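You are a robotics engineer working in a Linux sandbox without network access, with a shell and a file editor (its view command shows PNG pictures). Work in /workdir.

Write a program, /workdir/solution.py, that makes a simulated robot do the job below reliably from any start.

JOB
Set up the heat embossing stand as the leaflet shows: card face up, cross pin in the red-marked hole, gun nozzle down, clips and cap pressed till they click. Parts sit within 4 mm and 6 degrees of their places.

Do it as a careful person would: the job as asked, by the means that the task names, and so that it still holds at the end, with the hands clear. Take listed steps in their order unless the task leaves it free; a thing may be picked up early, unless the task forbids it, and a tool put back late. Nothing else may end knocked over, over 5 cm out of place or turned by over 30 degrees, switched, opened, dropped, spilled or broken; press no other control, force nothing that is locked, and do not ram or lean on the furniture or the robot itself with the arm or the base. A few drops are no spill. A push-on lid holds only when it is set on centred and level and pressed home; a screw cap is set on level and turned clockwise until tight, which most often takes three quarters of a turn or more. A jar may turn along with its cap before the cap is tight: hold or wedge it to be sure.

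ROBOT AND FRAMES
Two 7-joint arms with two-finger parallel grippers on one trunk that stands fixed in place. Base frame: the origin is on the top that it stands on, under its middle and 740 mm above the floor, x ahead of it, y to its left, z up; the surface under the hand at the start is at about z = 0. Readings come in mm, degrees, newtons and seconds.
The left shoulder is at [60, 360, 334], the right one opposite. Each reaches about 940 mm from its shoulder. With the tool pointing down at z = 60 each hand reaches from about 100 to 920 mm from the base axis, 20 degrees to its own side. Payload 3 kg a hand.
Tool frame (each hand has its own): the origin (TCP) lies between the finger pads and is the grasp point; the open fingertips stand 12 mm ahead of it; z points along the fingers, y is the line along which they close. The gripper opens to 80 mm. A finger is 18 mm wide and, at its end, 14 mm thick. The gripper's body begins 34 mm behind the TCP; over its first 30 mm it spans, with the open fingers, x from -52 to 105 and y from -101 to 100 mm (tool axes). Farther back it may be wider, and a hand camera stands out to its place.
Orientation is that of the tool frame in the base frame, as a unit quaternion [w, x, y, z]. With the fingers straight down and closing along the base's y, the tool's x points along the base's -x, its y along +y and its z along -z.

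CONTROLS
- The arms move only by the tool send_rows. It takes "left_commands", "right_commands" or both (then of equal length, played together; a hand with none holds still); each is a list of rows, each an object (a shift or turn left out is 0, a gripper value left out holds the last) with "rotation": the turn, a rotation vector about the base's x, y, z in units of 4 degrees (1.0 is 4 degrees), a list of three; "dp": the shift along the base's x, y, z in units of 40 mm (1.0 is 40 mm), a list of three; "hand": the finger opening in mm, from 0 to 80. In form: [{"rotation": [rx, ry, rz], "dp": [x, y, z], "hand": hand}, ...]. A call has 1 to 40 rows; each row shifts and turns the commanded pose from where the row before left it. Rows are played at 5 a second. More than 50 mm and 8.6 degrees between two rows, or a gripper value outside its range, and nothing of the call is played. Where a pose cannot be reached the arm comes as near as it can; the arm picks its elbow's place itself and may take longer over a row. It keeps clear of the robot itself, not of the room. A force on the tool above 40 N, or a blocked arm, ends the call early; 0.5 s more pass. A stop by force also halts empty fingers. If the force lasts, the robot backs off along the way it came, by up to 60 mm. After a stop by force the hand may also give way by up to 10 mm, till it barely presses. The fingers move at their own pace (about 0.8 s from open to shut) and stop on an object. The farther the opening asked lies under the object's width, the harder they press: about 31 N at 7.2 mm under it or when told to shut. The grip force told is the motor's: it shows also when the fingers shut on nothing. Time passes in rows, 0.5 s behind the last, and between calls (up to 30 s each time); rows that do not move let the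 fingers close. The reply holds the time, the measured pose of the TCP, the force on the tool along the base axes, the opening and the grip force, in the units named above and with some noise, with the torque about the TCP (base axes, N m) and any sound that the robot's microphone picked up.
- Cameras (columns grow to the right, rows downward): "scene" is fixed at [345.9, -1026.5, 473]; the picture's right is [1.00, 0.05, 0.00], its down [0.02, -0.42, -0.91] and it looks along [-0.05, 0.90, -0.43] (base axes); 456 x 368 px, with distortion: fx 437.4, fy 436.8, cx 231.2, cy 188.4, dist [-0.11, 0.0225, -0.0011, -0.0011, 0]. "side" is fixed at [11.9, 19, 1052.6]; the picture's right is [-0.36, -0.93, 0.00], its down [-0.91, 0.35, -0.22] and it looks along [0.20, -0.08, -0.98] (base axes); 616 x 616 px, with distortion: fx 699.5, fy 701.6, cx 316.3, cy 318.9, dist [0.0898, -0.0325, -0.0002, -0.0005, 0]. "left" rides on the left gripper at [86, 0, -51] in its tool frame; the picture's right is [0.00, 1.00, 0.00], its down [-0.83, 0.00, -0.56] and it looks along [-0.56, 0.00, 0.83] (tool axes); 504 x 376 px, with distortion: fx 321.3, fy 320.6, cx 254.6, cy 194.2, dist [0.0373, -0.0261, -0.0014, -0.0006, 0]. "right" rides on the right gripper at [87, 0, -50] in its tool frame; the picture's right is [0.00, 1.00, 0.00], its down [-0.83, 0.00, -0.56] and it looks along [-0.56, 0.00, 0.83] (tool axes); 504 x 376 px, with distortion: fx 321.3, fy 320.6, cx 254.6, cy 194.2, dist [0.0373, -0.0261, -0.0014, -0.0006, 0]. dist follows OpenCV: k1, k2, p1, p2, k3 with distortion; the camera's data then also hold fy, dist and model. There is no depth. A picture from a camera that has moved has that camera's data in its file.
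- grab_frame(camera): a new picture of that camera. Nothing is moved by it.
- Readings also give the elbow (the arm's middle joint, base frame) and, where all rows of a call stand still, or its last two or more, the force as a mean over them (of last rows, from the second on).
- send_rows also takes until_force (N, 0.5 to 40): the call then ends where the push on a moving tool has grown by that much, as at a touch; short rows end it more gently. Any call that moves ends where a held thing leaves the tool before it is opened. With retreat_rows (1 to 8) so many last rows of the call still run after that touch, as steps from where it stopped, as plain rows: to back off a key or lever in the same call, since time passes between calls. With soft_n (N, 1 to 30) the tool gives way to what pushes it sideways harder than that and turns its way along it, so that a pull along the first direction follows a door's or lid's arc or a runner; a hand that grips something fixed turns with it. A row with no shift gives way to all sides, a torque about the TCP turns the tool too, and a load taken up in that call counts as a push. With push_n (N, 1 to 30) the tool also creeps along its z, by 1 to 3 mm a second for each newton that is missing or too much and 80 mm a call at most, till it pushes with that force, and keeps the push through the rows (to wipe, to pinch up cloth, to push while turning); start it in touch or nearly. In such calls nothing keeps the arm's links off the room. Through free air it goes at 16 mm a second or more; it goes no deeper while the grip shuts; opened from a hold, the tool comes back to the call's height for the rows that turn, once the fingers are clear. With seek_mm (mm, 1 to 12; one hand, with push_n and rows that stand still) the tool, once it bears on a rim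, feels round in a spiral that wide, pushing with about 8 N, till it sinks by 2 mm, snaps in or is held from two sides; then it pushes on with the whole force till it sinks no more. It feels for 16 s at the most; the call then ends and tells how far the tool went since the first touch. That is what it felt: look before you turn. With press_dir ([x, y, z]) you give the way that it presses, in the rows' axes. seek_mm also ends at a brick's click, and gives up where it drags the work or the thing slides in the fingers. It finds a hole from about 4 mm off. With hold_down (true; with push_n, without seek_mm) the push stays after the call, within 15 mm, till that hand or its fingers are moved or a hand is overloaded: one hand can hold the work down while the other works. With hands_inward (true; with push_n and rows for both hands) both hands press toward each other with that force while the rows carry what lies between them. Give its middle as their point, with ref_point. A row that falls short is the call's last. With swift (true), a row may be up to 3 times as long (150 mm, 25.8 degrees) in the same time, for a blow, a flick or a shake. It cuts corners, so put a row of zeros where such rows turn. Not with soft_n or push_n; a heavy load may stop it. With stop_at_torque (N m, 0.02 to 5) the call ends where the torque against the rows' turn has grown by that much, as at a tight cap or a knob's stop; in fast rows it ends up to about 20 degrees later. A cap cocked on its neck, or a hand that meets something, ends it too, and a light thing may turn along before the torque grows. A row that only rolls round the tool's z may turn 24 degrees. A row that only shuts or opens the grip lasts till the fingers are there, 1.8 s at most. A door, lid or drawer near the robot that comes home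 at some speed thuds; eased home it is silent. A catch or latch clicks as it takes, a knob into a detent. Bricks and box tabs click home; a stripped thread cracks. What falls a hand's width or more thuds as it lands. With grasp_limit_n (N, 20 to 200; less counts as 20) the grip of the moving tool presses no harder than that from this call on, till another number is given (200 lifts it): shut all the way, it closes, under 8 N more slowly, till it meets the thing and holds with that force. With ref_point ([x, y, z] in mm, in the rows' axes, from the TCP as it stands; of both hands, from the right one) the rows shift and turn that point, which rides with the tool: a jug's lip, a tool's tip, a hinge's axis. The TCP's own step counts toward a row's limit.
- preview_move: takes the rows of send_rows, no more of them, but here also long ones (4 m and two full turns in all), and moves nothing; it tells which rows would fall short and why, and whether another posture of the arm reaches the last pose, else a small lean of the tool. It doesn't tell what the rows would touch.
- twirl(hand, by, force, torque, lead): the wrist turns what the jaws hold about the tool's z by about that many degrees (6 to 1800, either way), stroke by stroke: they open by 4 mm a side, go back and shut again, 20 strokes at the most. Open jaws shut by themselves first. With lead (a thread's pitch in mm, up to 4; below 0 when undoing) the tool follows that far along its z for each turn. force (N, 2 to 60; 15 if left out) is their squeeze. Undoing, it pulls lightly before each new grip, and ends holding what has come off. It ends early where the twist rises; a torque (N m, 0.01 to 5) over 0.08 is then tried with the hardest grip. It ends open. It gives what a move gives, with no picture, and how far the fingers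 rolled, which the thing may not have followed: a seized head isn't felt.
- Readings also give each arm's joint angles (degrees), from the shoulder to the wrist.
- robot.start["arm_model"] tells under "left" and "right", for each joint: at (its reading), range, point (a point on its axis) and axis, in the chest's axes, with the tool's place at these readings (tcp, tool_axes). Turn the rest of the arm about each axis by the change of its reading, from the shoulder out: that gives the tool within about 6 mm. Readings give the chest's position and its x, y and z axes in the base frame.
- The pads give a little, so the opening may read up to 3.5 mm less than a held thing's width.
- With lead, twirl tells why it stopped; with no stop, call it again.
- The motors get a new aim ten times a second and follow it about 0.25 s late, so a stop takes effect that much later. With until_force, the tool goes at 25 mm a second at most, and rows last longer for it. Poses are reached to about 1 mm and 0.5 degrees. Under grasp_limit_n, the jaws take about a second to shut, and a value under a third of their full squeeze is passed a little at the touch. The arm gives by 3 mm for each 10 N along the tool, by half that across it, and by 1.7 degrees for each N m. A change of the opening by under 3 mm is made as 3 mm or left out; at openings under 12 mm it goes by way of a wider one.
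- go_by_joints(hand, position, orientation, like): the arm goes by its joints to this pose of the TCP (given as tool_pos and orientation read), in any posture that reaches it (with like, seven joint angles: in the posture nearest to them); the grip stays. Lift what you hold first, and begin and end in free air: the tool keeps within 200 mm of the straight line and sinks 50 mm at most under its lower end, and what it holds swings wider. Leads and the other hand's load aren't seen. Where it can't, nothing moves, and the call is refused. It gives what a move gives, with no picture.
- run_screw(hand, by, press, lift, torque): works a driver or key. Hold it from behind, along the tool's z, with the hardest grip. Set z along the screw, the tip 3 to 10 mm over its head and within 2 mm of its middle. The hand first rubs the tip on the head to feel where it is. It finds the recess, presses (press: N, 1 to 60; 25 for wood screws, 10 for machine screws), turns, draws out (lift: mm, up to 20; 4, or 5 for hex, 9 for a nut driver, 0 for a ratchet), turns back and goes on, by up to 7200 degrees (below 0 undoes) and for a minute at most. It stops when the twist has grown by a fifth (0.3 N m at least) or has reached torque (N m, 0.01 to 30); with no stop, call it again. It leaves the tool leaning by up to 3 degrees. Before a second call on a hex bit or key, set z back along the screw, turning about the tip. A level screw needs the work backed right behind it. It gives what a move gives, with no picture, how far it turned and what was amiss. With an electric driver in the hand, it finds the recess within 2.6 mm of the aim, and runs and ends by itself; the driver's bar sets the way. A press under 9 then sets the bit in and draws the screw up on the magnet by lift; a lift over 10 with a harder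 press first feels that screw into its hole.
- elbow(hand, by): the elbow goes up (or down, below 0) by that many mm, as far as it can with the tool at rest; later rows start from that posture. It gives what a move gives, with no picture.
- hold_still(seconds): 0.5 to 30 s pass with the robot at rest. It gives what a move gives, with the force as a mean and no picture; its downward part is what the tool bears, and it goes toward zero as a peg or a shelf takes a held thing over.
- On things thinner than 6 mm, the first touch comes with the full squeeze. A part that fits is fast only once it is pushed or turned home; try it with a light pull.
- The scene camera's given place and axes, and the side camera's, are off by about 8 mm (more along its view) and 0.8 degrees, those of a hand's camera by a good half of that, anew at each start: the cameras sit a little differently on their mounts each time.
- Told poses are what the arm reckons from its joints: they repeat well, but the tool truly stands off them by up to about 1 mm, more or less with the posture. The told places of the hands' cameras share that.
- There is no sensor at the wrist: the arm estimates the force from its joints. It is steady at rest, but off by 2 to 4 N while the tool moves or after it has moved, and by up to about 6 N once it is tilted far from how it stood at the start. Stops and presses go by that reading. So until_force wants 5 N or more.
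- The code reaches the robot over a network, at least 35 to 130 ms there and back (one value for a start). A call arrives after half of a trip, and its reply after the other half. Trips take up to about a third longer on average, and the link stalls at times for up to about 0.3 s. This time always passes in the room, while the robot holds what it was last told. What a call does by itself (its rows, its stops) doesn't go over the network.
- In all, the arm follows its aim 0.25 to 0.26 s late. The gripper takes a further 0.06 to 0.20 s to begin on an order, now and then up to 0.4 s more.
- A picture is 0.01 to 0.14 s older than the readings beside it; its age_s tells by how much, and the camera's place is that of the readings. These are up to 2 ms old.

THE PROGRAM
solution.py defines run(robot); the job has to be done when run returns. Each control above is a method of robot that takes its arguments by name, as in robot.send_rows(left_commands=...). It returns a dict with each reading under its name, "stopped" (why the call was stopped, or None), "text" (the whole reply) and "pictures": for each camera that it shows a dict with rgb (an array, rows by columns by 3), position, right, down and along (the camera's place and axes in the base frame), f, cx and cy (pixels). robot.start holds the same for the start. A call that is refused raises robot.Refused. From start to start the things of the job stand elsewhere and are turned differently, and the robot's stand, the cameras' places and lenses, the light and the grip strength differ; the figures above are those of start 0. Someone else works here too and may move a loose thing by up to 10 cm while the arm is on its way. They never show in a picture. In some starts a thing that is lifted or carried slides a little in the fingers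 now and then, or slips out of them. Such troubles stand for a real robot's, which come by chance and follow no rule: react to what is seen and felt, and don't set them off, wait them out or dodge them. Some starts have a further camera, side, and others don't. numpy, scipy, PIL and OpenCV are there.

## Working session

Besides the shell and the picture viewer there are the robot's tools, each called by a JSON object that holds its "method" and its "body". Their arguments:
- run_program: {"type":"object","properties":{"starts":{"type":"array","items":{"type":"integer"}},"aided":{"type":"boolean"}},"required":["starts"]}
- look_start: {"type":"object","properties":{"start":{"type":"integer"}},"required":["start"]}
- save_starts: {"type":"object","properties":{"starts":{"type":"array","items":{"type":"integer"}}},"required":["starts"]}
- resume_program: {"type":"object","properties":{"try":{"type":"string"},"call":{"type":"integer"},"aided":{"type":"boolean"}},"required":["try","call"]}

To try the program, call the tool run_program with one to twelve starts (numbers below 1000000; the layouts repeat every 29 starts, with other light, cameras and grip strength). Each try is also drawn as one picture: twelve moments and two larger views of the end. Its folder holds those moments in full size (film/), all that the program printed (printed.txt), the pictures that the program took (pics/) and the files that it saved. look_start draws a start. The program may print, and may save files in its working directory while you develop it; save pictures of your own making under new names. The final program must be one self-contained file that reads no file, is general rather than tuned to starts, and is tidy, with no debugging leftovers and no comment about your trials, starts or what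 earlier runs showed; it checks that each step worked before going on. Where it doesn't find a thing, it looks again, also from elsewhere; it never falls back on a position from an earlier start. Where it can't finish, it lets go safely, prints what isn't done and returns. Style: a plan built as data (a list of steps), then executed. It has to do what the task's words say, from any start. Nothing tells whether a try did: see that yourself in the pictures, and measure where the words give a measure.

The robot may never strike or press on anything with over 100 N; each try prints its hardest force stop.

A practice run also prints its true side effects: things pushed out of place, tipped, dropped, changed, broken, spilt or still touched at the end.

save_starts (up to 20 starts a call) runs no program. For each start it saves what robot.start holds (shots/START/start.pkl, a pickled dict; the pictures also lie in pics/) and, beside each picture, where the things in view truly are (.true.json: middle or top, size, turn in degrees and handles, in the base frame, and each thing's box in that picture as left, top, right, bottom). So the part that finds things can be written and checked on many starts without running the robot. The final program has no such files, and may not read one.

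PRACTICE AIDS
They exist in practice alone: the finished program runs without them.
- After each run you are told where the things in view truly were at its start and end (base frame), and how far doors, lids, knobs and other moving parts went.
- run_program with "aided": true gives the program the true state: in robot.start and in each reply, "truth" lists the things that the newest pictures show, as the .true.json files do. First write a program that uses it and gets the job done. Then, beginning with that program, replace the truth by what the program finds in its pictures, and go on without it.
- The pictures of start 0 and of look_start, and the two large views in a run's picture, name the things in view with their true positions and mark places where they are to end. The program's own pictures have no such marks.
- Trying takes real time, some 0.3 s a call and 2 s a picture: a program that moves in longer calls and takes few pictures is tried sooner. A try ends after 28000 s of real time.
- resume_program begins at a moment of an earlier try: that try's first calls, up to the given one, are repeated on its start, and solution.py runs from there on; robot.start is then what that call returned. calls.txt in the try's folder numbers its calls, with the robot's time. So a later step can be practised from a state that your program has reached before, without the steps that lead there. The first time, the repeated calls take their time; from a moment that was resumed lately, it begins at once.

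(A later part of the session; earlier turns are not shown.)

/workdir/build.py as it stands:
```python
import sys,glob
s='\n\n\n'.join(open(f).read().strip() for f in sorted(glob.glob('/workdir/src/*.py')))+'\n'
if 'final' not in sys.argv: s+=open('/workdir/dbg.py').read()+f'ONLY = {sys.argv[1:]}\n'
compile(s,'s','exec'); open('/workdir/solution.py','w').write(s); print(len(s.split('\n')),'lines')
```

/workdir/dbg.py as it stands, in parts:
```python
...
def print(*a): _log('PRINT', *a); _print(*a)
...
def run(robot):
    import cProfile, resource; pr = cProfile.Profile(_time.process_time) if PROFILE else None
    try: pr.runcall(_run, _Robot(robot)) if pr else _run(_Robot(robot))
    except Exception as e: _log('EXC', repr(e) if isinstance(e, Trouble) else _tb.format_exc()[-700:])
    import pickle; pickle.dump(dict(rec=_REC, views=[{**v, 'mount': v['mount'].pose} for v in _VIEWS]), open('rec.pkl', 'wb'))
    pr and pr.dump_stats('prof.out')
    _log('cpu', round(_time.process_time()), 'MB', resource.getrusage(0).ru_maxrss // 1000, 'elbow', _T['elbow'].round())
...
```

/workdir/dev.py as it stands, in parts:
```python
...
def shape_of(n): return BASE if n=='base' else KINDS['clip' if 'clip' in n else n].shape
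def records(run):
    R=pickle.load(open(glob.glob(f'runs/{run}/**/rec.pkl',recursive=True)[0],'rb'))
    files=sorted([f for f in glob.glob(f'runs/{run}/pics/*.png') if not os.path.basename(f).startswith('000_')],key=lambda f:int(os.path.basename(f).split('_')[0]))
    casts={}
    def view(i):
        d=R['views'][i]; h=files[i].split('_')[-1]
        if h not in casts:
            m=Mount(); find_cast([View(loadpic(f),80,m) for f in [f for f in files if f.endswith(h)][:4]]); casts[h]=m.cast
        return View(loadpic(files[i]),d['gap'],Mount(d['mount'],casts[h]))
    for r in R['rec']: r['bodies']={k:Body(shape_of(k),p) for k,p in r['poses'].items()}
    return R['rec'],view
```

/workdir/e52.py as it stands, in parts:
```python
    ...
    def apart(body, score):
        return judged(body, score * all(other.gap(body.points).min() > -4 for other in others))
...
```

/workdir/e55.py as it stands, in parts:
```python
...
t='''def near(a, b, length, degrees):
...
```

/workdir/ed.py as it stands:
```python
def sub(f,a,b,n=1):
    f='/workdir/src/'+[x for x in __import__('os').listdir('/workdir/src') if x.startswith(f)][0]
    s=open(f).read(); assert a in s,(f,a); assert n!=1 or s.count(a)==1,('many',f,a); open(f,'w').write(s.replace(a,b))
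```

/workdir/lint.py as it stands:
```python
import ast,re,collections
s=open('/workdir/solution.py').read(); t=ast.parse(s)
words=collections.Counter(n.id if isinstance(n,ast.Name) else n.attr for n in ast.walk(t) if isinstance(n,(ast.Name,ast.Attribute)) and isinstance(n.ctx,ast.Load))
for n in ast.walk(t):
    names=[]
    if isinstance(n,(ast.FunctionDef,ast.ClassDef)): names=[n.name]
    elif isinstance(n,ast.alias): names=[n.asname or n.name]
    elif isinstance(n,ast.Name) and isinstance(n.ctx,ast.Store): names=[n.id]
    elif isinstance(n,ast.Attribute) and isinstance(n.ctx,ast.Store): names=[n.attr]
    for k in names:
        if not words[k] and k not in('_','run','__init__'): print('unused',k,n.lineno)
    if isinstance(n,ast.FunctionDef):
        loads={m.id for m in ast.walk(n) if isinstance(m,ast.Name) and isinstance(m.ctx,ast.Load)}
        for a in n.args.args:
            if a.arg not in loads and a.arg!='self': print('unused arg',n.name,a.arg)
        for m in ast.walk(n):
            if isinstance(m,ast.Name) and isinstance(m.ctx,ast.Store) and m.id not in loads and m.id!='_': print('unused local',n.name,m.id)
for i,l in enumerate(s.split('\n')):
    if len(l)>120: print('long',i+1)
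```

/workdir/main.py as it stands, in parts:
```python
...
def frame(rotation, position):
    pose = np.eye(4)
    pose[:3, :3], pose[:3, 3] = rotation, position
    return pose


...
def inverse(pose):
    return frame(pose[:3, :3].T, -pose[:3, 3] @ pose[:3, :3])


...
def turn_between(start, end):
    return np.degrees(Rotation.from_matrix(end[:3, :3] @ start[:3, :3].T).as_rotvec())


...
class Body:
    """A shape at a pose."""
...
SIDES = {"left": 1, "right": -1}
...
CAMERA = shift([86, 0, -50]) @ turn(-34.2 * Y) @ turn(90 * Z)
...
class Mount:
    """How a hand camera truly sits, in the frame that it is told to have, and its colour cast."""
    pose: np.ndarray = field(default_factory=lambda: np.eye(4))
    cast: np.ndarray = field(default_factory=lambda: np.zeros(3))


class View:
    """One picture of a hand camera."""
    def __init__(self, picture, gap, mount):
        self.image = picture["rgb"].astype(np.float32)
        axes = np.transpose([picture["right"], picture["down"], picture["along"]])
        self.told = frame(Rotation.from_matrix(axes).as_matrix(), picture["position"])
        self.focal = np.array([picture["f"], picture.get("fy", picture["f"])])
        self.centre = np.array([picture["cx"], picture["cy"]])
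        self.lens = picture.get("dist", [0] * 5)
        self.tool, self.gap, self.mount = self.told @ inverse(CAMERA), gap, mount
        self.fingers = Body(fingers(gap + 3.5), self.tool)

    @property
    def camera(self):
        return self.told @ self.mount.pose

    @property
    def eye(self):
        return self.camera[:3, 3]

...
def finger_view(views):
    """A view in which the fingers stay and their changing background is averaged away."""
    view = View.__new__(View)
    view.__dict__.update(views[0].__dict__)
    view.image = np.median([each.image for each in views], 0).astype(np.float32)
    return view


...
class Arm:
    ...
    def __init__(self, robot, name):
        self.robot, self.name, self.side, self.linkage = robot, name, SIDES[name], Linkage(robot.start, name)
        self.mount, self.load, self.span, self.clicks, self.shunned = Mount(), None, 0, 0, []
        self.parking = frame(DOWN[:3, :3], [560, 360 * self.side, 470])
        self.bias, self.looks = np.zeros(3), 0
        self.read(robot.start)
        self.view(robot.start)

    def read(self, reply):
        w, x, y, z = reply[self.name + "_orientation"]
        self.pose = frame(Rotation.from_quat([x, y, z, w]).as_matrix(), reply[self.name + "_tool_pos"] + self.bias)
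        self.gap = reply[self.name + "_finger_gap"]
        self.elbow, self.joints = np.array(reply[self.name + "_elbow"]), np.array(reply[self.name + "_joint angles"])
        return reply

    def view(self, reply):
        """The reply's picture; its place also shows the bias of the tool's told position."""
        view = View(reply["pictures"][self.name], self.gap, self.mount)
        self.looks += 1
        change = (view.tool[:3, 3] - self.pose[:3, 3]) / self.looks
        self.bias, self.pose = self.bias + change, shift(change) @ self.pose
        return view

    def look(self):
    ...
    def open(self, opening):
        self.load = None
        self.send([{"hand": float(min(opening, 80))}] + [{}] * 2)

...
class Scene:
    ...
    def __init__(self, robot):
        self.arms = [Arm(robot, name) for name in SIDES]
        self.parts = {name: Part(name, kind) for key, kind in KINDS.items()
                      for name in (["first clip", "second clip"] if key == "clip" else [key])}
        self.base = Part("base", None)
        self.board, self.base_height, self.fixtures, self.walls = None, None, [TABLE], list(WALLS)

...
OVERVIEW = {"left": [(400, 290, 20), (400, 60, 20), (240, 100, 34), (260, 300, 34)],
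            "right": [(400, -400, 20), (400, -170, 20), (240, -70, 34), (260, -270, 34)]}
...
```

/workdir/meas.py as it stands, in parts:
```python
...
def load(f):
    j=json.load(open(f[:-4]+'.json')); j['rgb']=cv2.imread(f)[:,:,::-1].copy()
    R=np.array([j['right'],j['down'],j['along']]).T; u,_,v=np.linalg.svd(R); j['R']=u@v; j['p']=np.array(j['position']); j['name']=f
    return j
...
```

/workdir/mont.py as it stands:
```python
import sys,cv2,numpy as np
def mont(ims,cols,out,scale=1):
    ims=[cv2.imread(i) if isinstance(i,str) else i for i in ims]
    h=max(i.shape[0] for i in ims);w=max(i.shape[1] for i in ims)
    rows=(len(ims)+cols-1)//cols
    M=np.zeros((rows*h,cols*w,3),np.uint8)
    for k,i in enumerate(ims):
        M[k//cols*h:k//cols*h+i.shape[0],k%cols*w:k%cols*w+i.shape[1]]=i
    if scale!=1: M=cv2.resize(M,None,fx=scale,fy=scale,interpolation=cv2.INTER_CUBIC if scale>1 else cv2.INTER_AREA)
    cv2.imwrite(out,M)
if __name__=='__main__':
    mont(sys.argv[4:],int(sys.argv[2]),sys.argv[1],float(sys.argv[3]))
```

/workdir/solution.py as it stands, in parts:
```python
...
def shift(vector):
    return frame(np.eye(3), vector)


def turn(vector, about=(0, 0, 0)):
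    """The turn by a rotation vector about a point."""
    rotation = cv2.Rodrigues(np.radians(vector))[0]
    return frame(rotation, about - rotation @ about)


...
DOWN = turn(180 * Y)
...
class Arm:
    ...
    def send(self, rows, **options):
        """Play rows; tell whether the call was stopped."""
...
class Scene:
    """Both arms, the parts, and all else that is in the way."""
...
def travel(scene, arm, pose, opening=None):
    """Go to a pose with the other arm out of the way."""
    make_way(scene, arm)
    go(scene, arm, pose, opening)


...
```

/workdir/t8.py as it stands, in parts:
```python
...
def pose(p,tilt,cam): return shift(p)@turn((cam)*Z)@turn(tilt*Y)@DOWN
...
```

```bash
cd /workdir && cat > t51.py <<'E'
from dev import *
for d in sorted(glob.glob('shots/*'),key=lambda d:int(d.split('/')[1])):
    st=pickle.load(open(d+'/start.pkl','rb')); o=d
    for h in SIDES:
        q=st[h+'_orientation']; tool=frame(Rotation.from_quat(q[1:]+q[:1]).as_matrix(),st[h+'_tool_pos'])
        v=View(st['pictures'][h],80,Mount()); rel=inverse(tool@CAMERA)@v.told
        o+=f"  {h} t{rel[:3,3].round(1)} r{turn_between(np.eye(4),rel).round(1)}"
    print(o)
E
python3 t51.py
```

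```text
shots/0  left t[-0.8  0.7 -0.1] r[-0.  -0.1  0. ]  right t[-0.2 -1.4  0.3] r[-0.1 -0.  -0.1]
shots/1  left t[-0.2 -1.  -1.3] r[-0.2  0.  -0.1]  right t[-0.  -0.3  0.4] r[-0.1  0.   0. ]
shots/2  left t[-0.5 -1.2 -1.1] r[-0.1 -0.  -0.1]  right t[-0.3 -0.6  0.5] r[ 0.  0. -0.]
shots/3  left t[-0.6  1.1 -0. ] r[-0.  -0.1  0.1]  right t[-0.1 -0.4  0.2] r[-0.  -0.   0.1]
shots/4  left t[-0.8  0.4  0.1] r[-0.   0.  -0.1]  right t[ 0.1 -0.6  0.4] r[-0.1 -0.  -0.1]
shots/5  left t[-0.3  0.9 -0. ] r[-0.1 -0.  -0. ]  right t[-0.2 -0.6 -0.2] r[-0.1 -0.  -0. ]
shots/6  left t[-0.5 -1.2 -1.3] r[-0. -0. -0.]  right t[ 0.1 -0.4  0.4] r[ 0. -0. -0.]
shots/7  left t[0.5 1.1 0.5] r[ 0.1 -0.1  0. ]  right t[ 0.1 -0.3  0.4] r[ 0.1 -0.1 -0.1]
shots/8  left t[ 0.2 -1.1 -1.1] r[-0.1 -0.   0.1]  right t[ 0.  -0.4  0.1] r[-0.1 -0.   0.1]
shots/9  left t[-0.3  1.  -0.2] r[-0.2 -0.1 -0. ]  right t[ 0.  -0.6 -0. ] r[-0.1 -0.   0. ]
shots/10  left t[-1.4  0.  -0.4] r[-0.   0.1 -0. ]  right t[ 0.4 -0.6  0.5] r[-0.  0.  0.]
shots/11  left t[ 1.   0.1 -0.7] r[0. 0. 0.]  right t[ 0.  -0.2  0.1] r[-0. -0.  0.]
shots/12  left t[0.4 0.9 0. ] r[-0.1 -0.1  0. ]  right t[ 0.1 -0.6  0.5] r[-0.1 -0.1  0.1]
shots/13  left t[ 0.6 -1.  -1. ] r[-0.   0.  -0.1]  right t[-0.1 -0.5  1.8] r[-0.  0. -0.]
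shots/14  left t[-1.   0.3 -0.3] r[ 0.  -0.  -0.1]  right t[-0.1 -0.4 -0.3] r[-0.  -0.1  0. ]
shots/15  left t[ 0.8  0.5 -0. ] r[ 0.1 -0.  -0. ]  right t[ 0.  -0.4  0.2] r[ 0.1  0.  -0.1]
shots/16  left t[0.9 0.8 0.1] r[-0.  -0.1 -0. ]  right t[ 0.1 -0.1  0.4] r[-0.  -0.1 -0.1]
shots/17  left t[ 1.2  0.5 -0.4] r[-0. -0. -0.]  right t[-0.2 -0.4  0.4] r[0. 0. 0.]
shots/18  left t[-0.6  0.  -0.7] r[-0.  -0.1  0.1]  right t[ 0.  -0.2  0.1] r[-0.  -0.1  0.1]
shots/19  left t[-0.4  0.9 -0.1] r[ 0.   0.  -0.1]  right t[ 0.1 -0.3  0.1] r[-0.   0.  -0.1]
shots/20  left t[-1.3  0.2 -0.5] r[-0.1  0.   0. ]  right t[ 0.2 -0.6  0.3] r[-0.1  0.   0. ]
shots/21  left t[ 0.4 -0.9 -0.9] r[-0.  -0.1  0. ]  right t[ 0.  -0.2  0.2] r[ 0.  -0.1 -0. ]
shots/22  left t[ 1.  -0.3 -0.7] r[-0.  0. -0.]  right t[ 0.  -0.5  0.6] r[-0.1  0.  -0.1]
shots/23  left t[-0.2  1.2  0.6] r[ 0.1 -0.1  0. ]  right t[ 0.  -0.3  1.6] r[ 0.  -0.1  0. ]
shots/24  left t[ 1.2  0.5 -0.2] r[ 0.  -0.  -0.1]  right t[ 0.  -0.7  0.4] r[ 0.1 -0.  -0. ]
shots/25  left t[ 1.1 -0.4 -0.6] r[ 0.   0.1 -0. ]  right t[-0.2 -0.   0.1] r[-0.   0.1  0. ]
shots/26  left t[0.1 0.7 0.1] r[-0.   0.1 -0.1]  right t[ 0.3 -0.5  0.2] r[ 0.   0.1 -0. ]
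shots/27  left t[-0.1  1.1  0.1] r[-0.2  0.1 -0.1]  right t[ 0.1 -0.3  0.3] r[-0.1  0.  -0.1]
shots/28  left t[-1.  -0.  -0.6] r[ 0. -0. -0.]  right t[-0.1 -0.3  0.1] r[ 0.  -0.1 -0. ]
shots/29  left t[ 1.1  0.  -0.6] r[-0.1 -0.   0. ]  right t[-0.2 -0.2  0.2] r[-0.1  0.1  0.1]
shots/30  left t[-1.   0.5 -0.4] r[-0.  -0.1 -0. ]  right t[-0.1 -0.3  0.1] r[-0.  -0.1  0. ]
shots/31  left t[-0.1  1.1  2.3] r[-0.   0.  -0.1]  right t[-0.1 -0.7  0.3] r[-0.   0.  -0.1]
shots/32  left t[-0.2  0.8  0.2] r[ 0.1 -0.   0.1]  right t[-0.1 -0.3  0.1] r[0.1 0.  0. ]
shots/33  left t[ 0. -1. -1.] r[-0.  0.  0.]  right t[-0.1 -0.6  0.4] r[-0. -0. -0.]
shots/34  left t[-0.3 -0.7 -0.9] r[0. 0. 0.]  right t[ 0.3 -0.5  0. ] r[0.  0.1 0.1]
shots/35  left t[0.5 0.8 0.3] r[-0.1  0.1  0. ]  right t[ 0.2 -0.5  0.2] r[-0.   0.1  0. ]
shots/36  left t[0.8 0.6 0. ] r[-0.1  0.   0. ]  right t[ 0.2 -0.3  0.3] r[-0. -0.  0.]
shots/37  left t[ 0.6 -0.6 -0.9] r[ 0.2 -0.   0. ]  right t[ 0.2 -0.3  0.5] r[ 0.1 -0.  -0. ]
shots/38  left t[ 0.8  0.2 -0.3] r[-0.  0.  0.]  right t[-0.2 -0.4  0.2] r[ 0. -0.  0.]
shots/39  left t[-0.1  1.1 -0.1] r[-0.1 -0.   0. ]  right t[-0.2 -0.5  0.2] r[-0.  -0.   0.1]
shots/100  left t[-1.1 -0.7 -0.9] r[ 0.   0.1 -0.1]  right t[ 0.1 -0.6  0.5] r[ 0.   0.1 -0. ]
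shots/101  left t[ 1.5 -0.4 -0.7] r[ 0.1 -0.1 -0.1]  right t[ 0.2 -1.6  0.2] r[ 0.  -0.1 -0. ]
shots/102  left t[-1.1  0.4  0.1] r[-0. -0. -0.]  right t[-0.2 -0.6  0.4] r[0. 0. 0.]
shots/103  left t[ 0.4 -0.7 -1.2] r[-0. -0.  0.]  right t[ 0.3 -0.4 -0.1] r[-0.  0.  0.]
shots/104  left t[ 1.1  0.7 -0.1] r[-0.   0.1  0. ]  right t[-0.2 -0.5  0.2] r[-0.   0.1 -0. ]
shots/105  left t[0.1 0.7 0.3] r[0. 0. 0.]  right t[-0.1 -0.6  0.3] r[ 0.1 -0.   0.1]
shots/140  left t[-0.5  0.9  3.4] r[ 0.   0.1 -0. ]  right t[ 0.1 -0.7  0.3] r[0. 0. 0.]
shots/141  left t[-0.8 -0.   0.7] r[-0.1 -0.   0. ]  right t[ 0.2 -0.3  0.2] r[-0.1 -0.1 -0. ]
shots/142  left t[-1.1 -0.5 -0.5] r[-0.   0.  -0.1]  right t[-0.  -0.4  0.4] r[-0.  0.  0.]
shots/152  left t[0.  1.1 0.5] r[-0.1 -0.1  0.1]  right t[-0.  -0.7  0.3] r[-0.1 -0.1  0.1]
shots/157  left t[1.2 0.3 4.8] r[-0. -0.  0.]  right t[-0.1 -0.4  0.4] r[-0. -0.  0.]
shots/158  left t[ 0.8 -0.2 -0.5] r[-0.   0.1  0.2]  right t[-0.2 -0.4 -0.1] r[-0.1  0.1  0.1]
```

```bash
cd /workdir && python3 build.py final >/dev/null && cat >> solution.py <<'E'


def run(robot):
    np.set_printoptions(precision=2, suppress=True, linewidth=200)
    scene = Scene(robot)
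    for arm in scene.arms:
        A, B, rot = [], [], []
        for heading, tilt in ((0, 0), (70, 10), (-70, 10), (90, 45), (-90, 45), (0, 40), (0, -15)):
            try:
                travel(scene, arm, shift([450, 150 * arm.side, 330]) @ turn(heading * Z) @ turn(tilt * Y) @ DOWN, 80)
            except Trouble as t:
                continue
            arm.send([{}] * 2)
            raw = shift(-arm.bias) @ arm.pose
            rep = robot.grab_frame(camera=arm.name)
            v = View(rep["pictures"][arm.name], 80, arm.mount)
            A.append(np.c_[np.eye(3), (raw @ CAMERA)[:3, :3]]); B.append(v.told[:3, 3] - (raw @ CAMERA)[:3, 3])
            rot.append(turn_between(np.eye(4), inverse(raw @ CAMERA) @ v.told))
        x = np.linalg.lstsq(np.vstack(A), np.concatenate(B), rcond=None)[0]
        print(arm.name, len(A), 'base', x[:3], 'cam', x[3:], 'rms', np.std(np.vstack(A) @ x - np.concatenate(B)).round(2), 'rot', np.mean(rot, 0), np.std(rot, 0))
    print([k for k in rep if k != 'pictures'], [k for k in rep['pictures'][arm.name]])
E
```

```text
(no output)
```

{"method": "run_program", "body": {"starts": [157,140,31,13,0,1], "aided": true}}

```text
start 157: the program ran to its end; ended at 76 s after 60 calls; force stops 0; side effects: none; picture: runs/056_start157/film.png
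truly, at the start (base frame, mm): gold powder pot middle [298.0, -107.0, 28.0], turned -70.0 degrees; copper powder pot middle [182.0, -308.0, 17.0], turned -87.0 degrees; silver powder pot middle [248.0, -224.0, 28.0], turned 170.0 degrees; white tile middle [495.0, 57.0, 13.0], turned 179.0 degrees; powdered card middle [380.0, 105.0, 20.0], turned -90.0 degrees; square column middle [490.0, -15.0, 88.0], turned -90.0 degrees; cross pin middle [406.0, -388.0, 18.0], turned 152.0 degrees; holder arm middle [372.0, -5.0, 25.0], turned -90.0 degrees; cordless heat gun middle [496.0, -460.0, 32.0], turned -180.0 degrees; red clip middle [177.0, 85.0, 9.0], turned -76.0 degrees; red clip middle [291.0, 106.0, 18.0], turned -73.0 degrees; column cap middle [324.0, -218.0, 17.0], turned 0.0 degrees; stand base middle [430.0, -200.0, 31.0], turned -90.0 degrees; purple project board middle [385.0, -200.0, 16.0], turned -90.0 degrees; heat stand leaflet middle [679.0, -175.0, 133.0], turned -92.0 degrees; napkin middle [431.0, 361.0, 27.0], its own corners [[329.0, 467.0, 45.0], [367.0, 330.0, 0.0], [522.0, 266.0, 8.0], [581.0, 347.0, 15.0]], 23% lying open
truly, at the end (base frame, mm): gold powder pot middle [298.0, -107.0, 28.0], turned -70.0 degrees; copper powder pot middle [182.0, -308.0, 17.0], turned -87.0 degrees; silver powder pot middle [248.0, -224.0, 28.0], turned 170.0 degrees; white tile middle [495.0, 57.0, 13.0], turned 179.0 degrees; powdered card middle [380.0, 105.0, 20.0], turned -90.0 degrees; square column middle [490.0, -15.0, 88.0], turned -90.0 degrees; cross pin middle [406.0, -388.0, 18.0], turned 152.0 degrees; holder arm middle [372.0, -5.0, 25.0], turned -90.0 degrees; cordless heat gun middle [496.0, -460.0, 32.0], turned -180.0 degrees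; red clip middle [177.0, 85.0, 9.0], turned -76.0 degrees; red clip middle [291.0, 106.0, 18.0], turned -73.0 degrees; column cap middle [324.0, -218.0, 17.0], turned 0.0 degrees; stand base middle [430.0, -200.0, 31.0], turned -90.0 degrees; heat stand leaflet middle [679.0, -175.0, 133.0], turned -92.0 degrees; purple project board middle [385.0, -200.0, 16.0], turned -90.0 degrees
left 7 base [0.05 1.4  0.28] cam [-0.12  0.03  5.  ] rms 0.16 rot [-0.04 -0.    0.04] [0.05 0.04 0.04]
right 7 base [ 0.22  0.08 -1.03] cam [ 0.04  0.05 -0.51] rms 0.11 rot [-0.01  0.01  0.05] [0.04 0.06 0.05]
['stopped', 'text', 'taken', 'truth'] ['position', 'right', 'down', 'along', 'f', 'cx', 'cy', 'fy', 'dist', 'model', 'age_s', 'rgb']

start 140: the program ran to its end; ended at 77 s after 60 calls; force stops 0; side effects: none; picture: runs/056_start140/film.png
truly, at the start (base frame, mm): gold powder pot middle [244.0, -89.0, 28.0], turned 36.0 degrees; copper powder pot middle [245.0, -199.0, 28.0], turned -155.0 degrees; silver powder pot middle [146.0, -78.0, 19.0], turned -100.0 degrees; white tile middle [407.0, 223.0, 13.0], turned 105.0 degrees; powdered card middle [330.0, 205.0, 20.0], turned -90.0 degrees; square column middle [440.0, 85.0, 88.0], turned -90.0 degrees; cross pin middle [356.0, -288.0, 18.0], turned 152.0 degrees; holder arm middle [322.0, 95.0, 25.0], turned -90.0 degrees; cordless heat gun middle [446.0, -360.0, 32.0], turned -180.0 degrees; red clip middle [117.0, 205.0, 9.0], turned -67.0 degrees; red clip middle [164.0, 280.0, 16.0], turned 170.0 degrees; column cap middle [160.0, 74.0, 13.0], turned -92.0 degrees; heat stand leaflet middle [620.0, -122.0, 133.0], turned -90.0 degrees; stand base middle [380.0, -100.0, 31.0], turned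 -90.0 degrees; teal ribbon reel middle [670.0, -600.0, 10.0], turned 90.0 degrees; napkin middle [381.0, 461.0, 27.0], its own corners [[279.0, 567.0, 45.0], [317.0, 430.0, 0.0], [472.0, 366.0, 8.0], [531.0, 447.0, 15.0]], 23% lying open
truly, at the end (base frame, mm): gold powder pot middle [244.0, -89.0, 28.0], turned 36.0 degrees; copper powder pot middle [245.0, -199.0, 28.0], turned -155.0 degrees; silver powder pot middle [146.0, -78.0, 19.0], turned -100.0 degrees; white tile middle [407.0, 223.0, 13.0], turned 105.0 degrees; powdered card middle [330.0, 205.0, 20.0], turned -90.0 degrees; square column middle [440.0, 85.0, 88.0], turned -90.0 degrees; cross pin middle [356.0, -288.0, 18.0], turned 152.0 degrees; holder arm middle [322.0, 95.0, 25.0], turned -90.0 degrees; cordless heat gun middle [446.0, -360.0, 32.0], turned -180.0 degrees; red clip middle [117.0, 205.0, 9.0], turned -67.0 degrees; red clip middle [164.0, 280.0, 16.0], turned 170.0 degrees; column cap middle [160.0, 74.0, 13.0], turned -92.0 degrees; heat stand leaflet middle [620.0, -122.0, 133.0], turned -90.0 degrees; stand base middle [380.0, -100.0, 31.0], turned -90.0 degrees; purple project board middle [335.0, -100.0, 16.0], turned -90.0 degrees
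left 7 base [ 0.84 -0.63 -0.04] cam [0.02 0.04 2.65] rms 0.12 rot [-0.02  0.03 -0.04] [0.05 0.05 0.07]
right 7 base [-0.07 -0.1  -0.77] cam [ 0.11  0.03 -0.35] rms 0.09 rot [-0.02  0.02 -0.01] [0.04 0.04 0.05]
['stopped', 'text', 'taken', 'truth'] ['position', 'right', 'down', 'along', 'f', 'cx', 'cy', 'fy', 'dist', 'model', 'age_s', 'rgb']

start 31: the program ran to its end; ended at 73 s after 60 calls; force stops 0; side effects: none; picture: runs/056_start31/film.png
truly, at the start (base frame, mm): gold powder pot middle [302.0, -46.0, 28.0], turned -70.0 degrees; copper powder pot middle [181.0, -44.0, 19.0], turned -38.0 degrees; silver powder pot middle [235.0, -126.0, 28.0], turned 143.0 degrees; white tile middle [513.0, 240.0, 13.0], turned 54.0 degrees; powdered card middle [380.0, 205.0, 20.0], turned -90.0 degrees; square column middle [490.0, 85.0, 88.0], turned -90.0 degrees; cross pin middle [406.0, -288.0, 18.0], turned 152.0 degrees; holder arm middle [372.0, 95.0, 25.0], turned -90.0 degrees; cordless heat gun middle [496.0, -360.0, 32.0], turned -180.0 degrees; red clip middle [208.0, 237.0, 14.0], turned 13.0 degrees; red clip middle [293.0, 189.0, 18.0], turned -14.0 degrees; column cap middle [211.0, 15.0, 13.0], turned 1.0 degrees; heat stand leaflet middle [685.0, -142.0, 133.0], turned -90.0 degrees; stand base middle [430.0, -100.0, 31.0], turned -90.0 degrees; purple project board middle [385.0, -100.0, 16.0], turned -90.0 degrees; napkin middle [431.0, 461.0, 27.0], its own corners [[329.0, 567.0, 45.0], [367.0, 430.0, 0.0], [522.0, 366.0, 8.0], [581.0, 447.0, 15.0]], 23% lying open
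truly, at the end (base frame, mm): gold powder pot middle [302.0, -46.0, 28.0], turned -70.0 degrees; copper powder pot middle [181.0, -44.0, 19.0], turned -38.0 degrees; silver powder pot middle [235.0, -126.0, 28.0], turned 143.0 degrees; white tile middle [513.0, 240.0, 13.0], turned 54.0 degrees; powdered card middle [380.0, 205.0, 20.0], turned -90.0 degrees; square column middle [490.0, 85.0, 88.0], turned -90.0 degrees; cross pin middle [406.0, -288.0, 18.0], turned 152.0 degrees; holder arm middle [372.0, 95.0, 25.0], turned -90.0 degrees; cordless heat gun middle [496.0, -360.0, 32.0], turned -180.0 degrees; red clip middle [208.0, 237.0, 14.0], turned 13.0 degrees; red clip middle [293.0, 189.0, 18.0], turned -14.0 degrees; column cap middle [211.0, 15.0, 13.0], turned 1.0 degrees; stand base middle [430.0, -100.0, 31.0], turned -90.0 degrees; purple project board middle [385.0, -100.0, 16.0], turned -90.0 degrees; heat stand leaflet middle [685.0, -142.0, 133.0], turned -90.0 degrees
left 7 base [ 1.07 -0.16  0.03] cam [0.01 0.11 1.79] rms 0.12 rot [-0.    0.   -0.05] [0.02 0.06 0.06]
right 7 base [-0.07  0.01 -0.95] cam [-0.03  0.07 -0.45] rms 0.12 rot [-0.01  0.01 -0.06] [0.03 0.05 0.04]
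['stopped', 'text', 'taken', 'truth'] ['position', 'right', 'down', 'along', 'f', 'cx', 'cy', 'fy', 'dist', 'model', 'age_s', 'rgb']

start 13: the program ran to its end; ended at 76 s after 60 calls; force stops 0; side effects: none; picture: runs/056_start13/film.png
truly, at the start (base frame, mm): gold powder pot middle [290.0, 46.0, 28.0], turned 135.0 degrees; copper powder pot middle [197.0, 73.0, 19.0], turned -137.0 degrees; silver powder pot middle [201.0, 8.0, 19.0], turned -84.0 degrees; white tile middle [476.0, 271.0, 13.0], turned 88.0 degrees; powdered card middle [380.0, 305.0, 20.0], turned -90.0 degrees; square column middle [490.0, 185.0, 88.0], turned -90.0 degrees; cross pin middle [405.0, -188.0, 18.0], turned 152.0 degrees; holder arm middle [388.0, 159.0, 25.0], turned -87.0 degrees; cordless heat gun middle [496.0, -260.0, 32.0], turned -180.0 degrees; red clip middle [272.0, 342.0, 18.0], turned 83.0 degrees; red clip middle [275.0, 397.0, 16.0], turned 11.0 degrees; column cap middle [125.0, 116.0, 8.0], turned 4.0 degrees; heat stand leaflet middle [664.0, 41.0, 133.0], turned -90.0 degrees; napkin middle [431.0, 561.0, 27.0], its own corners [[329.0, 667.0, 45.0], [367.0, 530.0, 0.0], [522.0, 465.0, 8.0], [581.0, 546.0, 15.0]], 23% lying open; stand base middle [430.0, 0.0, 31.0], turned -90.0 degrees; patterned paper pad middle [665.0, 640.0, 5.0], turned -83.0 degrees
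truly, at the end (base frame, mm): gold powder pot middle [290.0, 46.0, 28.0], turned 135.0 degrees; copper powder pot middle [197.0, 73.0, 19.0], turned -137.0 degrees; silver powder pot middle [201.0, 8.0, 19.0], turned -84.0 degrees; white tile middle [476.0, 271.0, 13.0], turned 88.0 degrees; powdered card middle [380.0, 305.0, 20.0], turned -90.0 degrees; square column middle [490.0, 185.0, 88.0], turned -90.0 degrees; cross pin middle [405.0, -188.0, 18.0], turned 152.0 degrees; holder arm middle [388.0, 159.0, 25.0], turned -87.0 degrees; cordless heat gun middle [496.0, -260.0, 32.0], turned -180.0 degrees; red clip middle [272.0, 342.0, 18.0], turned 83.0 degrees; red clip middle [275.0, 397.0, 16.0], turned 11.0 degrees; column cap middle [125.0, 116.0, 8.0], turned 4.0 degrees; stand base middle [430.0, 0.0, 31.0], turned -90.0 degrees; purple project board middle [385.0, 0.0, 16.0], turned -90.0 degrees; heat stand leaflet middle [664.0, 41.0, 133.0], turned -90.0 degrees
left 7 base [-1.26  0.7   0.04] cam [ 0.04  0.17 -0.42] rms 0.15 rot [-0.03  0.   -0.04] [0.06 0.02 0.04]
right 7 base [ 0.07  0.05 -1.03] cam [-0.02  0.11  0.8 ] rms 0.09 rot [-0.01  0.01 -0.05] [0.05 0.04 0.02]
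['stopped', 'text', 'taken', 'truth'] ['position', 'right', 'down', 'along', 'f', 'cx', 'cy', 'fy', 'dist', 'model', 'age_s', 'rgb']

start 0: the program ran to its end; ended at 77 s after 60 calls; force stops 0; side effects: none; picture: runs/056_start0/film.png
truly, at the start (base frame, mm): gold powder pot middle [228.0, -95.0, 28.0], turned -109.0 degrees; copper powder pot middle [193.0, -287.0, 28.0], turned -112.0 degrees; silver powder pot middle [134.0, -129.0, 17.0], turned -92.0 degrees; white tile middle [473.0, 73.0, 13.0], turned 103.0 degrees; powdered card middle [330.0, 105.0, 20.0], turned -90.0 degrees; square column middle [440.0, -15.0, 88.0], turned -90.0 degrees; cross pin middle [356.0, -388.0, 18.0], turned 152.0 degrees; holder arm middle [322.0, -5.0, 25.0], turned -90.0 degrees; cordless heat gun middle [446.0, -460.0, 32.0], turned -180.0 degrees; red clip middle [203.0, 128.0, 18.0], turned 111.0 degrees; red clip middle [183.0, 196.0, 16.0], turned 162.0 degrees; column cap middle [203.0, -10.0, 17.0], turned 178.0 degrees; heat stand leaflet middle [623.0, -226.0, 133.0], turned -89.0 degrees; stand base middle [380.0, -200.0, 31.0], turned -90.0 degrees; purple project board middle [335.0, -200.0, 16.0], turned -90.0 degrees
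truly, at the end (base frame, mm): gold powder pot middle [228.0, -95.0, 28.0], turned -109.0 degrees; copper powder pot middle [193.0, -287.0, 28.0], turned -112.0 degrees; silver powder pot middle [134.0, -129.0, 17.0], turned -92.0 degrees; white tile middle [473.0, 73.0, 13.0], turned 103.0 degrees; powdered card middle [330.0, 105.0, 20.0], turned -90.0 degrees; square column middle [440.0, -15.0, 88.0], turned -90.0 degrees; cross pin middle [356.0, -388.0, 18.0], turned 152.0 degrees; holder arm middle [322.0, -5.0, 25.0], turned -90.0 degrees; cordless heat gun middle [446.0, -460.0, 32.0], turned -180.0 degrees; red clip middle [203.0, 128.0, 18.0], turned 111.0 degrees; red clip middle [183.0, 196.0, 16.0], turned 162.0 degrees; column cap middle [203.0, -10.0, 17.0], turned 178.0 degrees; heat stand leaflet middle [623.0, -226.0, 133.0], turned -89.0 degrees; stand base middle [380.0, -200.0, 31.0], turned -90.0 degrees; purple project board middle [335.0, -200.0, 16.0], turned -90.0 degrees
left 7 base [ 0.62 -1.07  0.1 ] cam [ 0.01  0.09 -0.39] rms 0.16 rot [-0.   -0.04 -0.01] [0.05 0.03 0.03]
right 7 base [-0.3  -0.03 -0.8 ] cam [ 0.   -0.74 -0.35] rms 0.14 rot [-0.04 -0.01 -0.01] [0.04 0.09 0.04]
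['stopped', 'text', 'taken', 'truth'] ['position', 'right', 'down', 'along', 'f', 'cx', 'cy', 'fy', 'dist', 'model', 'age_s', 'rgb']

start 1: the program ran to its end; ended at 78 s after 60 calls; force stops 0; side effects: none; picture: runs/056_start1/film.png
truly, at the start (base frame, mm): gold powder pot middle [225.0, -139.0, 28.0], turned -62.0 degrees; copper powder pot middle [235.0, -192.0, 28.0], turned -88.0 degrees; silver powder pot middle [164.0, -110.0, 19.0], turned 80.0 degrees; white tile middle [549.0, 155.0, 13.0], turned 175.0 degrees; powdered card middle [380.0, 205.0, 20.0], turned -90.0 degrees; square column middle [490.0, 85.0, 88.0], turned -90.0 degrees; cross pin middle [406.0, -288.0, 18.0], turned 152.0 degrees; holder arm middle [372.0, 95.0, 25.0], turned -90.0 degrees; cordless heat gun middle [496.0, -360.0, 32.0], turned -180.0 degrees; red clip middle [184.0, 184.0, 9.0], turned 178.0 degrees; red clip middle [306.0, 264.0, 18.0], turned 46.0 degrees; column cap middle [251.0, 53.0, 17.0], turned 21.0 degrees; heat stand leaflet middle [676.0, -145.0, 133.0], turned -89.0 degrees; napkin middle [431.0, 461.0, 27.0], its own corners [[329.0, 567.0, 45.0], [367.0, 430.0, 0.0], [522.0, 366.0, 8.0], [581.0, 447.0, 15.0]], 23% lying open; stand base middle [430.0, -100.0, 31.0], turned -90.0 degrees; purple project board middle [385.0, -100.0, 16.0], turned -90.0 degrees
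truly, at the end (base frame, mm): gold powder pot middle [225.0, -139.0, 28.0], turned -62.0 degrees; copper powder pot middle [235.0, -192.0, 28.0], turned -88.0 degrees; silver powder pot middle [164.0, -110.0, 19.0], turned 80.0 degrees; white tile middle [549.0, 155.0, 13.0], turned 175.0 degrees; powdered card middle [380.0, 205.0, 20.0], turned -90.0 degrees; square column middle [490.0, 85.0, 88.0], turned -90.0 degrees; cross pin middle [406.0, -288.0, 18.0], turned 152.0 degrees; holder arm middle [372.0, 95.0, 25.0], turned -90.0 degrees; cordless heat gun middle [496.0, -360.0, 32.0], turned -180.0 degrees; red clip middle [184.0, 184.0, 9.0], turned 178.0 degrees; red clip middle [306.0, 264.0, 18.0], turned 46.0 degrees; column cap middle [251.0, 53.0, 17.0], turned 21.0 degrees; stand base middle [430.0, -100.0, 31.0], turned -90.0 degrees; heat stand leaflet middle [676.0, -145.0, 133.0], turned -89.0 degrees; purple project board middle [385.0, -100.0, 16.0], turned -90.0 degrees
left 7 base [-1.37  0.   -0.07] cam [ 0.09  0.1  -0.52] rms 0.16 rot [-0.06  0.03  0.02] [0.1  0.08 0.05]
right 7 base [ 0.03  0.13 -0.99] cam [ 0.18  0.1  -0.32] rms 0.12 rot [-0.06  0.01  0.01] [0.06 0.06 0.03]
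['stopped', 'text', 'taken', 'truth'] ['position', 'right', 'down', 'along', 'f', 'cx', 'cy', 'fy', 'dist', 'model', 'age_s', 'rgb']
```

```bash
cd /workdir && cat > le.py <<'E'
"le.py run-glob...: errors of held parts in the camera frame"
from dev import *
NAMES = {'tile': 'white tile', 'card': 'powdered card', 'column': 'square column', 'pin': 'cross pin', 'cap': 'column cap','gun': 'heat gun', 'first clip': 'red clip', 'second clip': 'red clip'}
M=[]
for g in sys.argv[1:]:
  for d in sorted(glob.glob('runs/'+g)):
    R=pickle.load(open(d+'/rec.pkl','rb')); E={0:[],4:[]}; o=d[5:]
    for r in R['rec']:
        if r['tag']!='load' or r['name'] in('holder','gun'): continue
        key=NAMES.get(r['name'],r['name'].replace(' pot',' powder pot')); m=Body(shape_of(r['name']),r['poses'][r['name']]).middle
        c=[t for t in r['truth'] if key in t['name']]
        if not c: continue
        e=min((m-t['centre'] for t in c),key=np.linalg.norm); k=0 if np.allclose(r['mount'],R['views'][0]['mount']) else 4
        if np.linalg.norm(e)<9: E[k].append(e@(r['tool']@CAMERA)[:3,:3])
    for k in E:
        if E[k]: o+=f"  {len(E[k]):2d} {np.mean(E[k],0).round(1)}"; M.append(np.mean(E[k],0))
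    print(o)
print(np.median(M,0),np.std(M,0))
E
python3 le.py '051_*' '052_*' '054_*'; python3 - <<'E'
from pl import *
# how well the two offsets can be told apart after the survey's looks
arm=types.SimpleNamespace(); 
for side,name in ((1,'left'),(-1,'right')):
    T=[DOWN]+[turn(t*Y)@DOWN for _,_,t in OVERVIEW[name]]+[turn(h*side*Z)@turn(t*Y)@DOWN for h,t in ((-50,10),(50,20))]
    for n in (5,7):
        A=np.vstack([np.c_[np.eye(3),(t@CAMERA)[:3,:3]] for t in T[:n]]+[np.diag([.15]*3+[.05]*3)])
        print(name,n,np.sqrt(np.diag(np.linalg.inv(A.T@A)))*.13)
E
```

```text
051_start128  10 [-0.1 -0.5  1. ]   7 [-0.1 -0.7  0.5]
051_start132   9 [ 0.3 -0.4  0.2]   4 [ 0.7 -0.2  0.1]
051_start135  11 [ 0.5 -0.1  0.5]   3 [ 0.3 -0.6 -0. ]
051_start136   8 [ 0.2 -0.5 -0.3]   5 [ 0.3 -1.1  0. ]
051_start137   8 [ 0.3 -1.6  0.1]   3 [ 0.3 -0.6 -0.2]
051_start138   6 [ 0.3 -0.4  0. ]   7 [-0.4 -0.8  0.2]
051_start139   6 [ 1.4 -0.6 -0. ]   6 [-0.4 -0.7  0.3]
051_start140   6 [ 1.  -0.3  2.8]   7 [ 0.3 -0.8 -0.2]
051_start141   8 [0.2 0.  1.2]   5 [ 0.6 -0.5  0. ]
051_start142   8 [0.4 0.6 1.2]   5 [ 0.1 -0.4  0.7]
051_start143   6 [-0.7 -0.9 -0.1]   6 [-0.5  0.1  0.8]
051_start144   9 [0.3 1.1 1. ]   4 [ 0.1 -1.1 -0.4]
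052_start136   7 [ 0.6 -0.6 -0.1]   4 [ 0.3 -0.8 -0. ]
052_start140  10 [1.1 0.  4.1]   5 [ 0.1 -0.8  0.6]
052_start142   8 [0.2 0.1 0.1]   5 [ 0.2 -0.7  0.9]
052_start143   6 [-0.7 -0.9  0.1]   6 [-0.3  0.   1. ]
052_start145   8 [-0.  -0.7 -0.5]   5 [ 0.1 -0.4  1. ]
052_start146   7 [ 0.6 -1.7 -0.4]   5 [ 0.1 -1.2 -0.3]
052_start147   7 [ 1.6 -0.5  0.3]   5 [-0.2 -1.1  0. ]
052_start148   8 [-0.8 -1.2  0.6]   4 [ 0.3 -1.3  0.5]
052_start149   6 [1.  0.6 0.3]   7 [-0.3 -0.9  0.2]
052_start150   6 [ 0.3 -0.7 -0.3]   7 [-0.4 -0.3  0.5]
052_start151   9 [0.7 0.3 0.4]   4 [ 0.  -1.4 -0.1]
052_start152   8 [1.7 0.1 0.8]   5 [ 0.3 -1.3  0.9]
054_start157   8 [-0.2 -1.4  5.5]   8 [-0.8  0.1  0.8]
054_start158   5 [-0.1 -1.  -0.2]   7 [-0.7 -0.4  0.1]
[ 0.24 -0.63  0.22] [0.56 0.57 1.03]
left 5 [0.26 0.82 0.26 0.82 0.26 0.26]
left 7 [0.1  0.11 0.25 0.11 0.12 0.24]
right 5 [0.26 0.82 0.26 0.82 0.26 0.26]
right 7 [0.1  0.11 0.25 0.11 0.12 0.24]
```

```bash
cd /workdir && python3 - <<'E'
from ed import sub
sub('c','''    """How a hand camera truly sits, in the frame that it is told to have, and its colour cast."""
    pose: np.ndarray = field(default_factory=lambda: np.eye(4))
    cast: np.ndarray = field(default_factory=lambda: np.zeros(3))
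''','''    """How a hand camera truly sits in its nominal frame, its colour cast, and where in that frame it is told to be."""
    pose: np.ndarray = field(default_factory=lambda: np.eye(4))
    cast: np.ndarray = field(default_factory=lambda: np.zeros(3))
    told: np.ndarray = field(default_factory=lambda: np.zeros(3))
''')
sub('c','''        self.tool, self.gap, self.mount = self.told @ inverse(CAMERA), gap, mount
        self.fingers = Body(fingers(gap + 3.5), self.tool)

    @property
    def camera(self):
        return self.told @ self.mount.pose
''','''        self.gap, self.mount = gap, mount

    @property
    def tool(self):
        return self.told @ shift(-self.mount.told) @ inverse(CAMERA)

    @property
    def camera(self):
        return self.told @ shift(-self.mount.told) @ self.mount.pose

    @cached_property
    def fingers(self):
        return Body(fingers(self.gap + 3.5), self.tool)
''')
sub('c','''    view = View.__new__(View)
    view.__dict__.update(views[0].__dict__)
''','''    view = copy(views[0])
''')
sub('e','''        self.bias, self.looks = np.zeros(3), 0
''','''        self.bias, self.sightings = np.zeros(3), np.c_[np.diag([0.15] * 3 + [0.05] * 3), np.zeros(6)]
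''')
sub('e','''        """The reply's picture; its place also shows the bias of the tool's told position."""
        view = View(reply["pictures"][self.name], self.gap, self.mount)
        self.looks += 1
        change = (view.tool[:3, 3] - self.pose[:3, 3]) / self.looks
        self.bias, self.pose = self.bias + change, shift(change) @ self.pose
        return view
''','''        """The reply's picture.

        The told places of camera and tool disagree by a bias in the base frame and by a shift that turns with
        the hand; least squares over all pictures tell the two apart.
        """
        view, told = View(reply["pictures"][self.name], self.gap, self.mount), shift(-self.bias) @ self.pose
        nominal = told @ CAMERA
        self.sightings = np.r_[self.sightings, np.c_[np.eye(3), nominal[:3, :3], view.told[:3, 3] - nominal[:3, 3]]]
        self.bias, self.mount.told = np.split(np.linalg.lstsq(self.sightings[:, :6], self.sightings[:, 6])[0], 2)
        self.pose = shift(self.bias) @ told
        return view
''')
s=open('dbg.py').read()
s=s.replace("views=[{**v, 'mount': v['mount'].pose} for v in _VIEWS]","views=[{**v, 'mount': v['mount'].pose, 'told': v['mount'].told} for v in _VIEWS]")
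open('dbg.py','w').write(s)
s=open('dev.py').read()
s=s.replace("Mount(d['mount'],casts[h]))","Mount(d['mount'],casts[h],d.get('told',np.zeros(3))))")
open('dev.py','w').write(s)
E
python3 -c "import numpy; print(numpy.__version__)"; python3 build.py final; python3 lint.py; python3 build.py
```

```text
2.3.5
2133 lines
unused local stances cost
unused local stances cost
unused local stances cost
2250 lines
```

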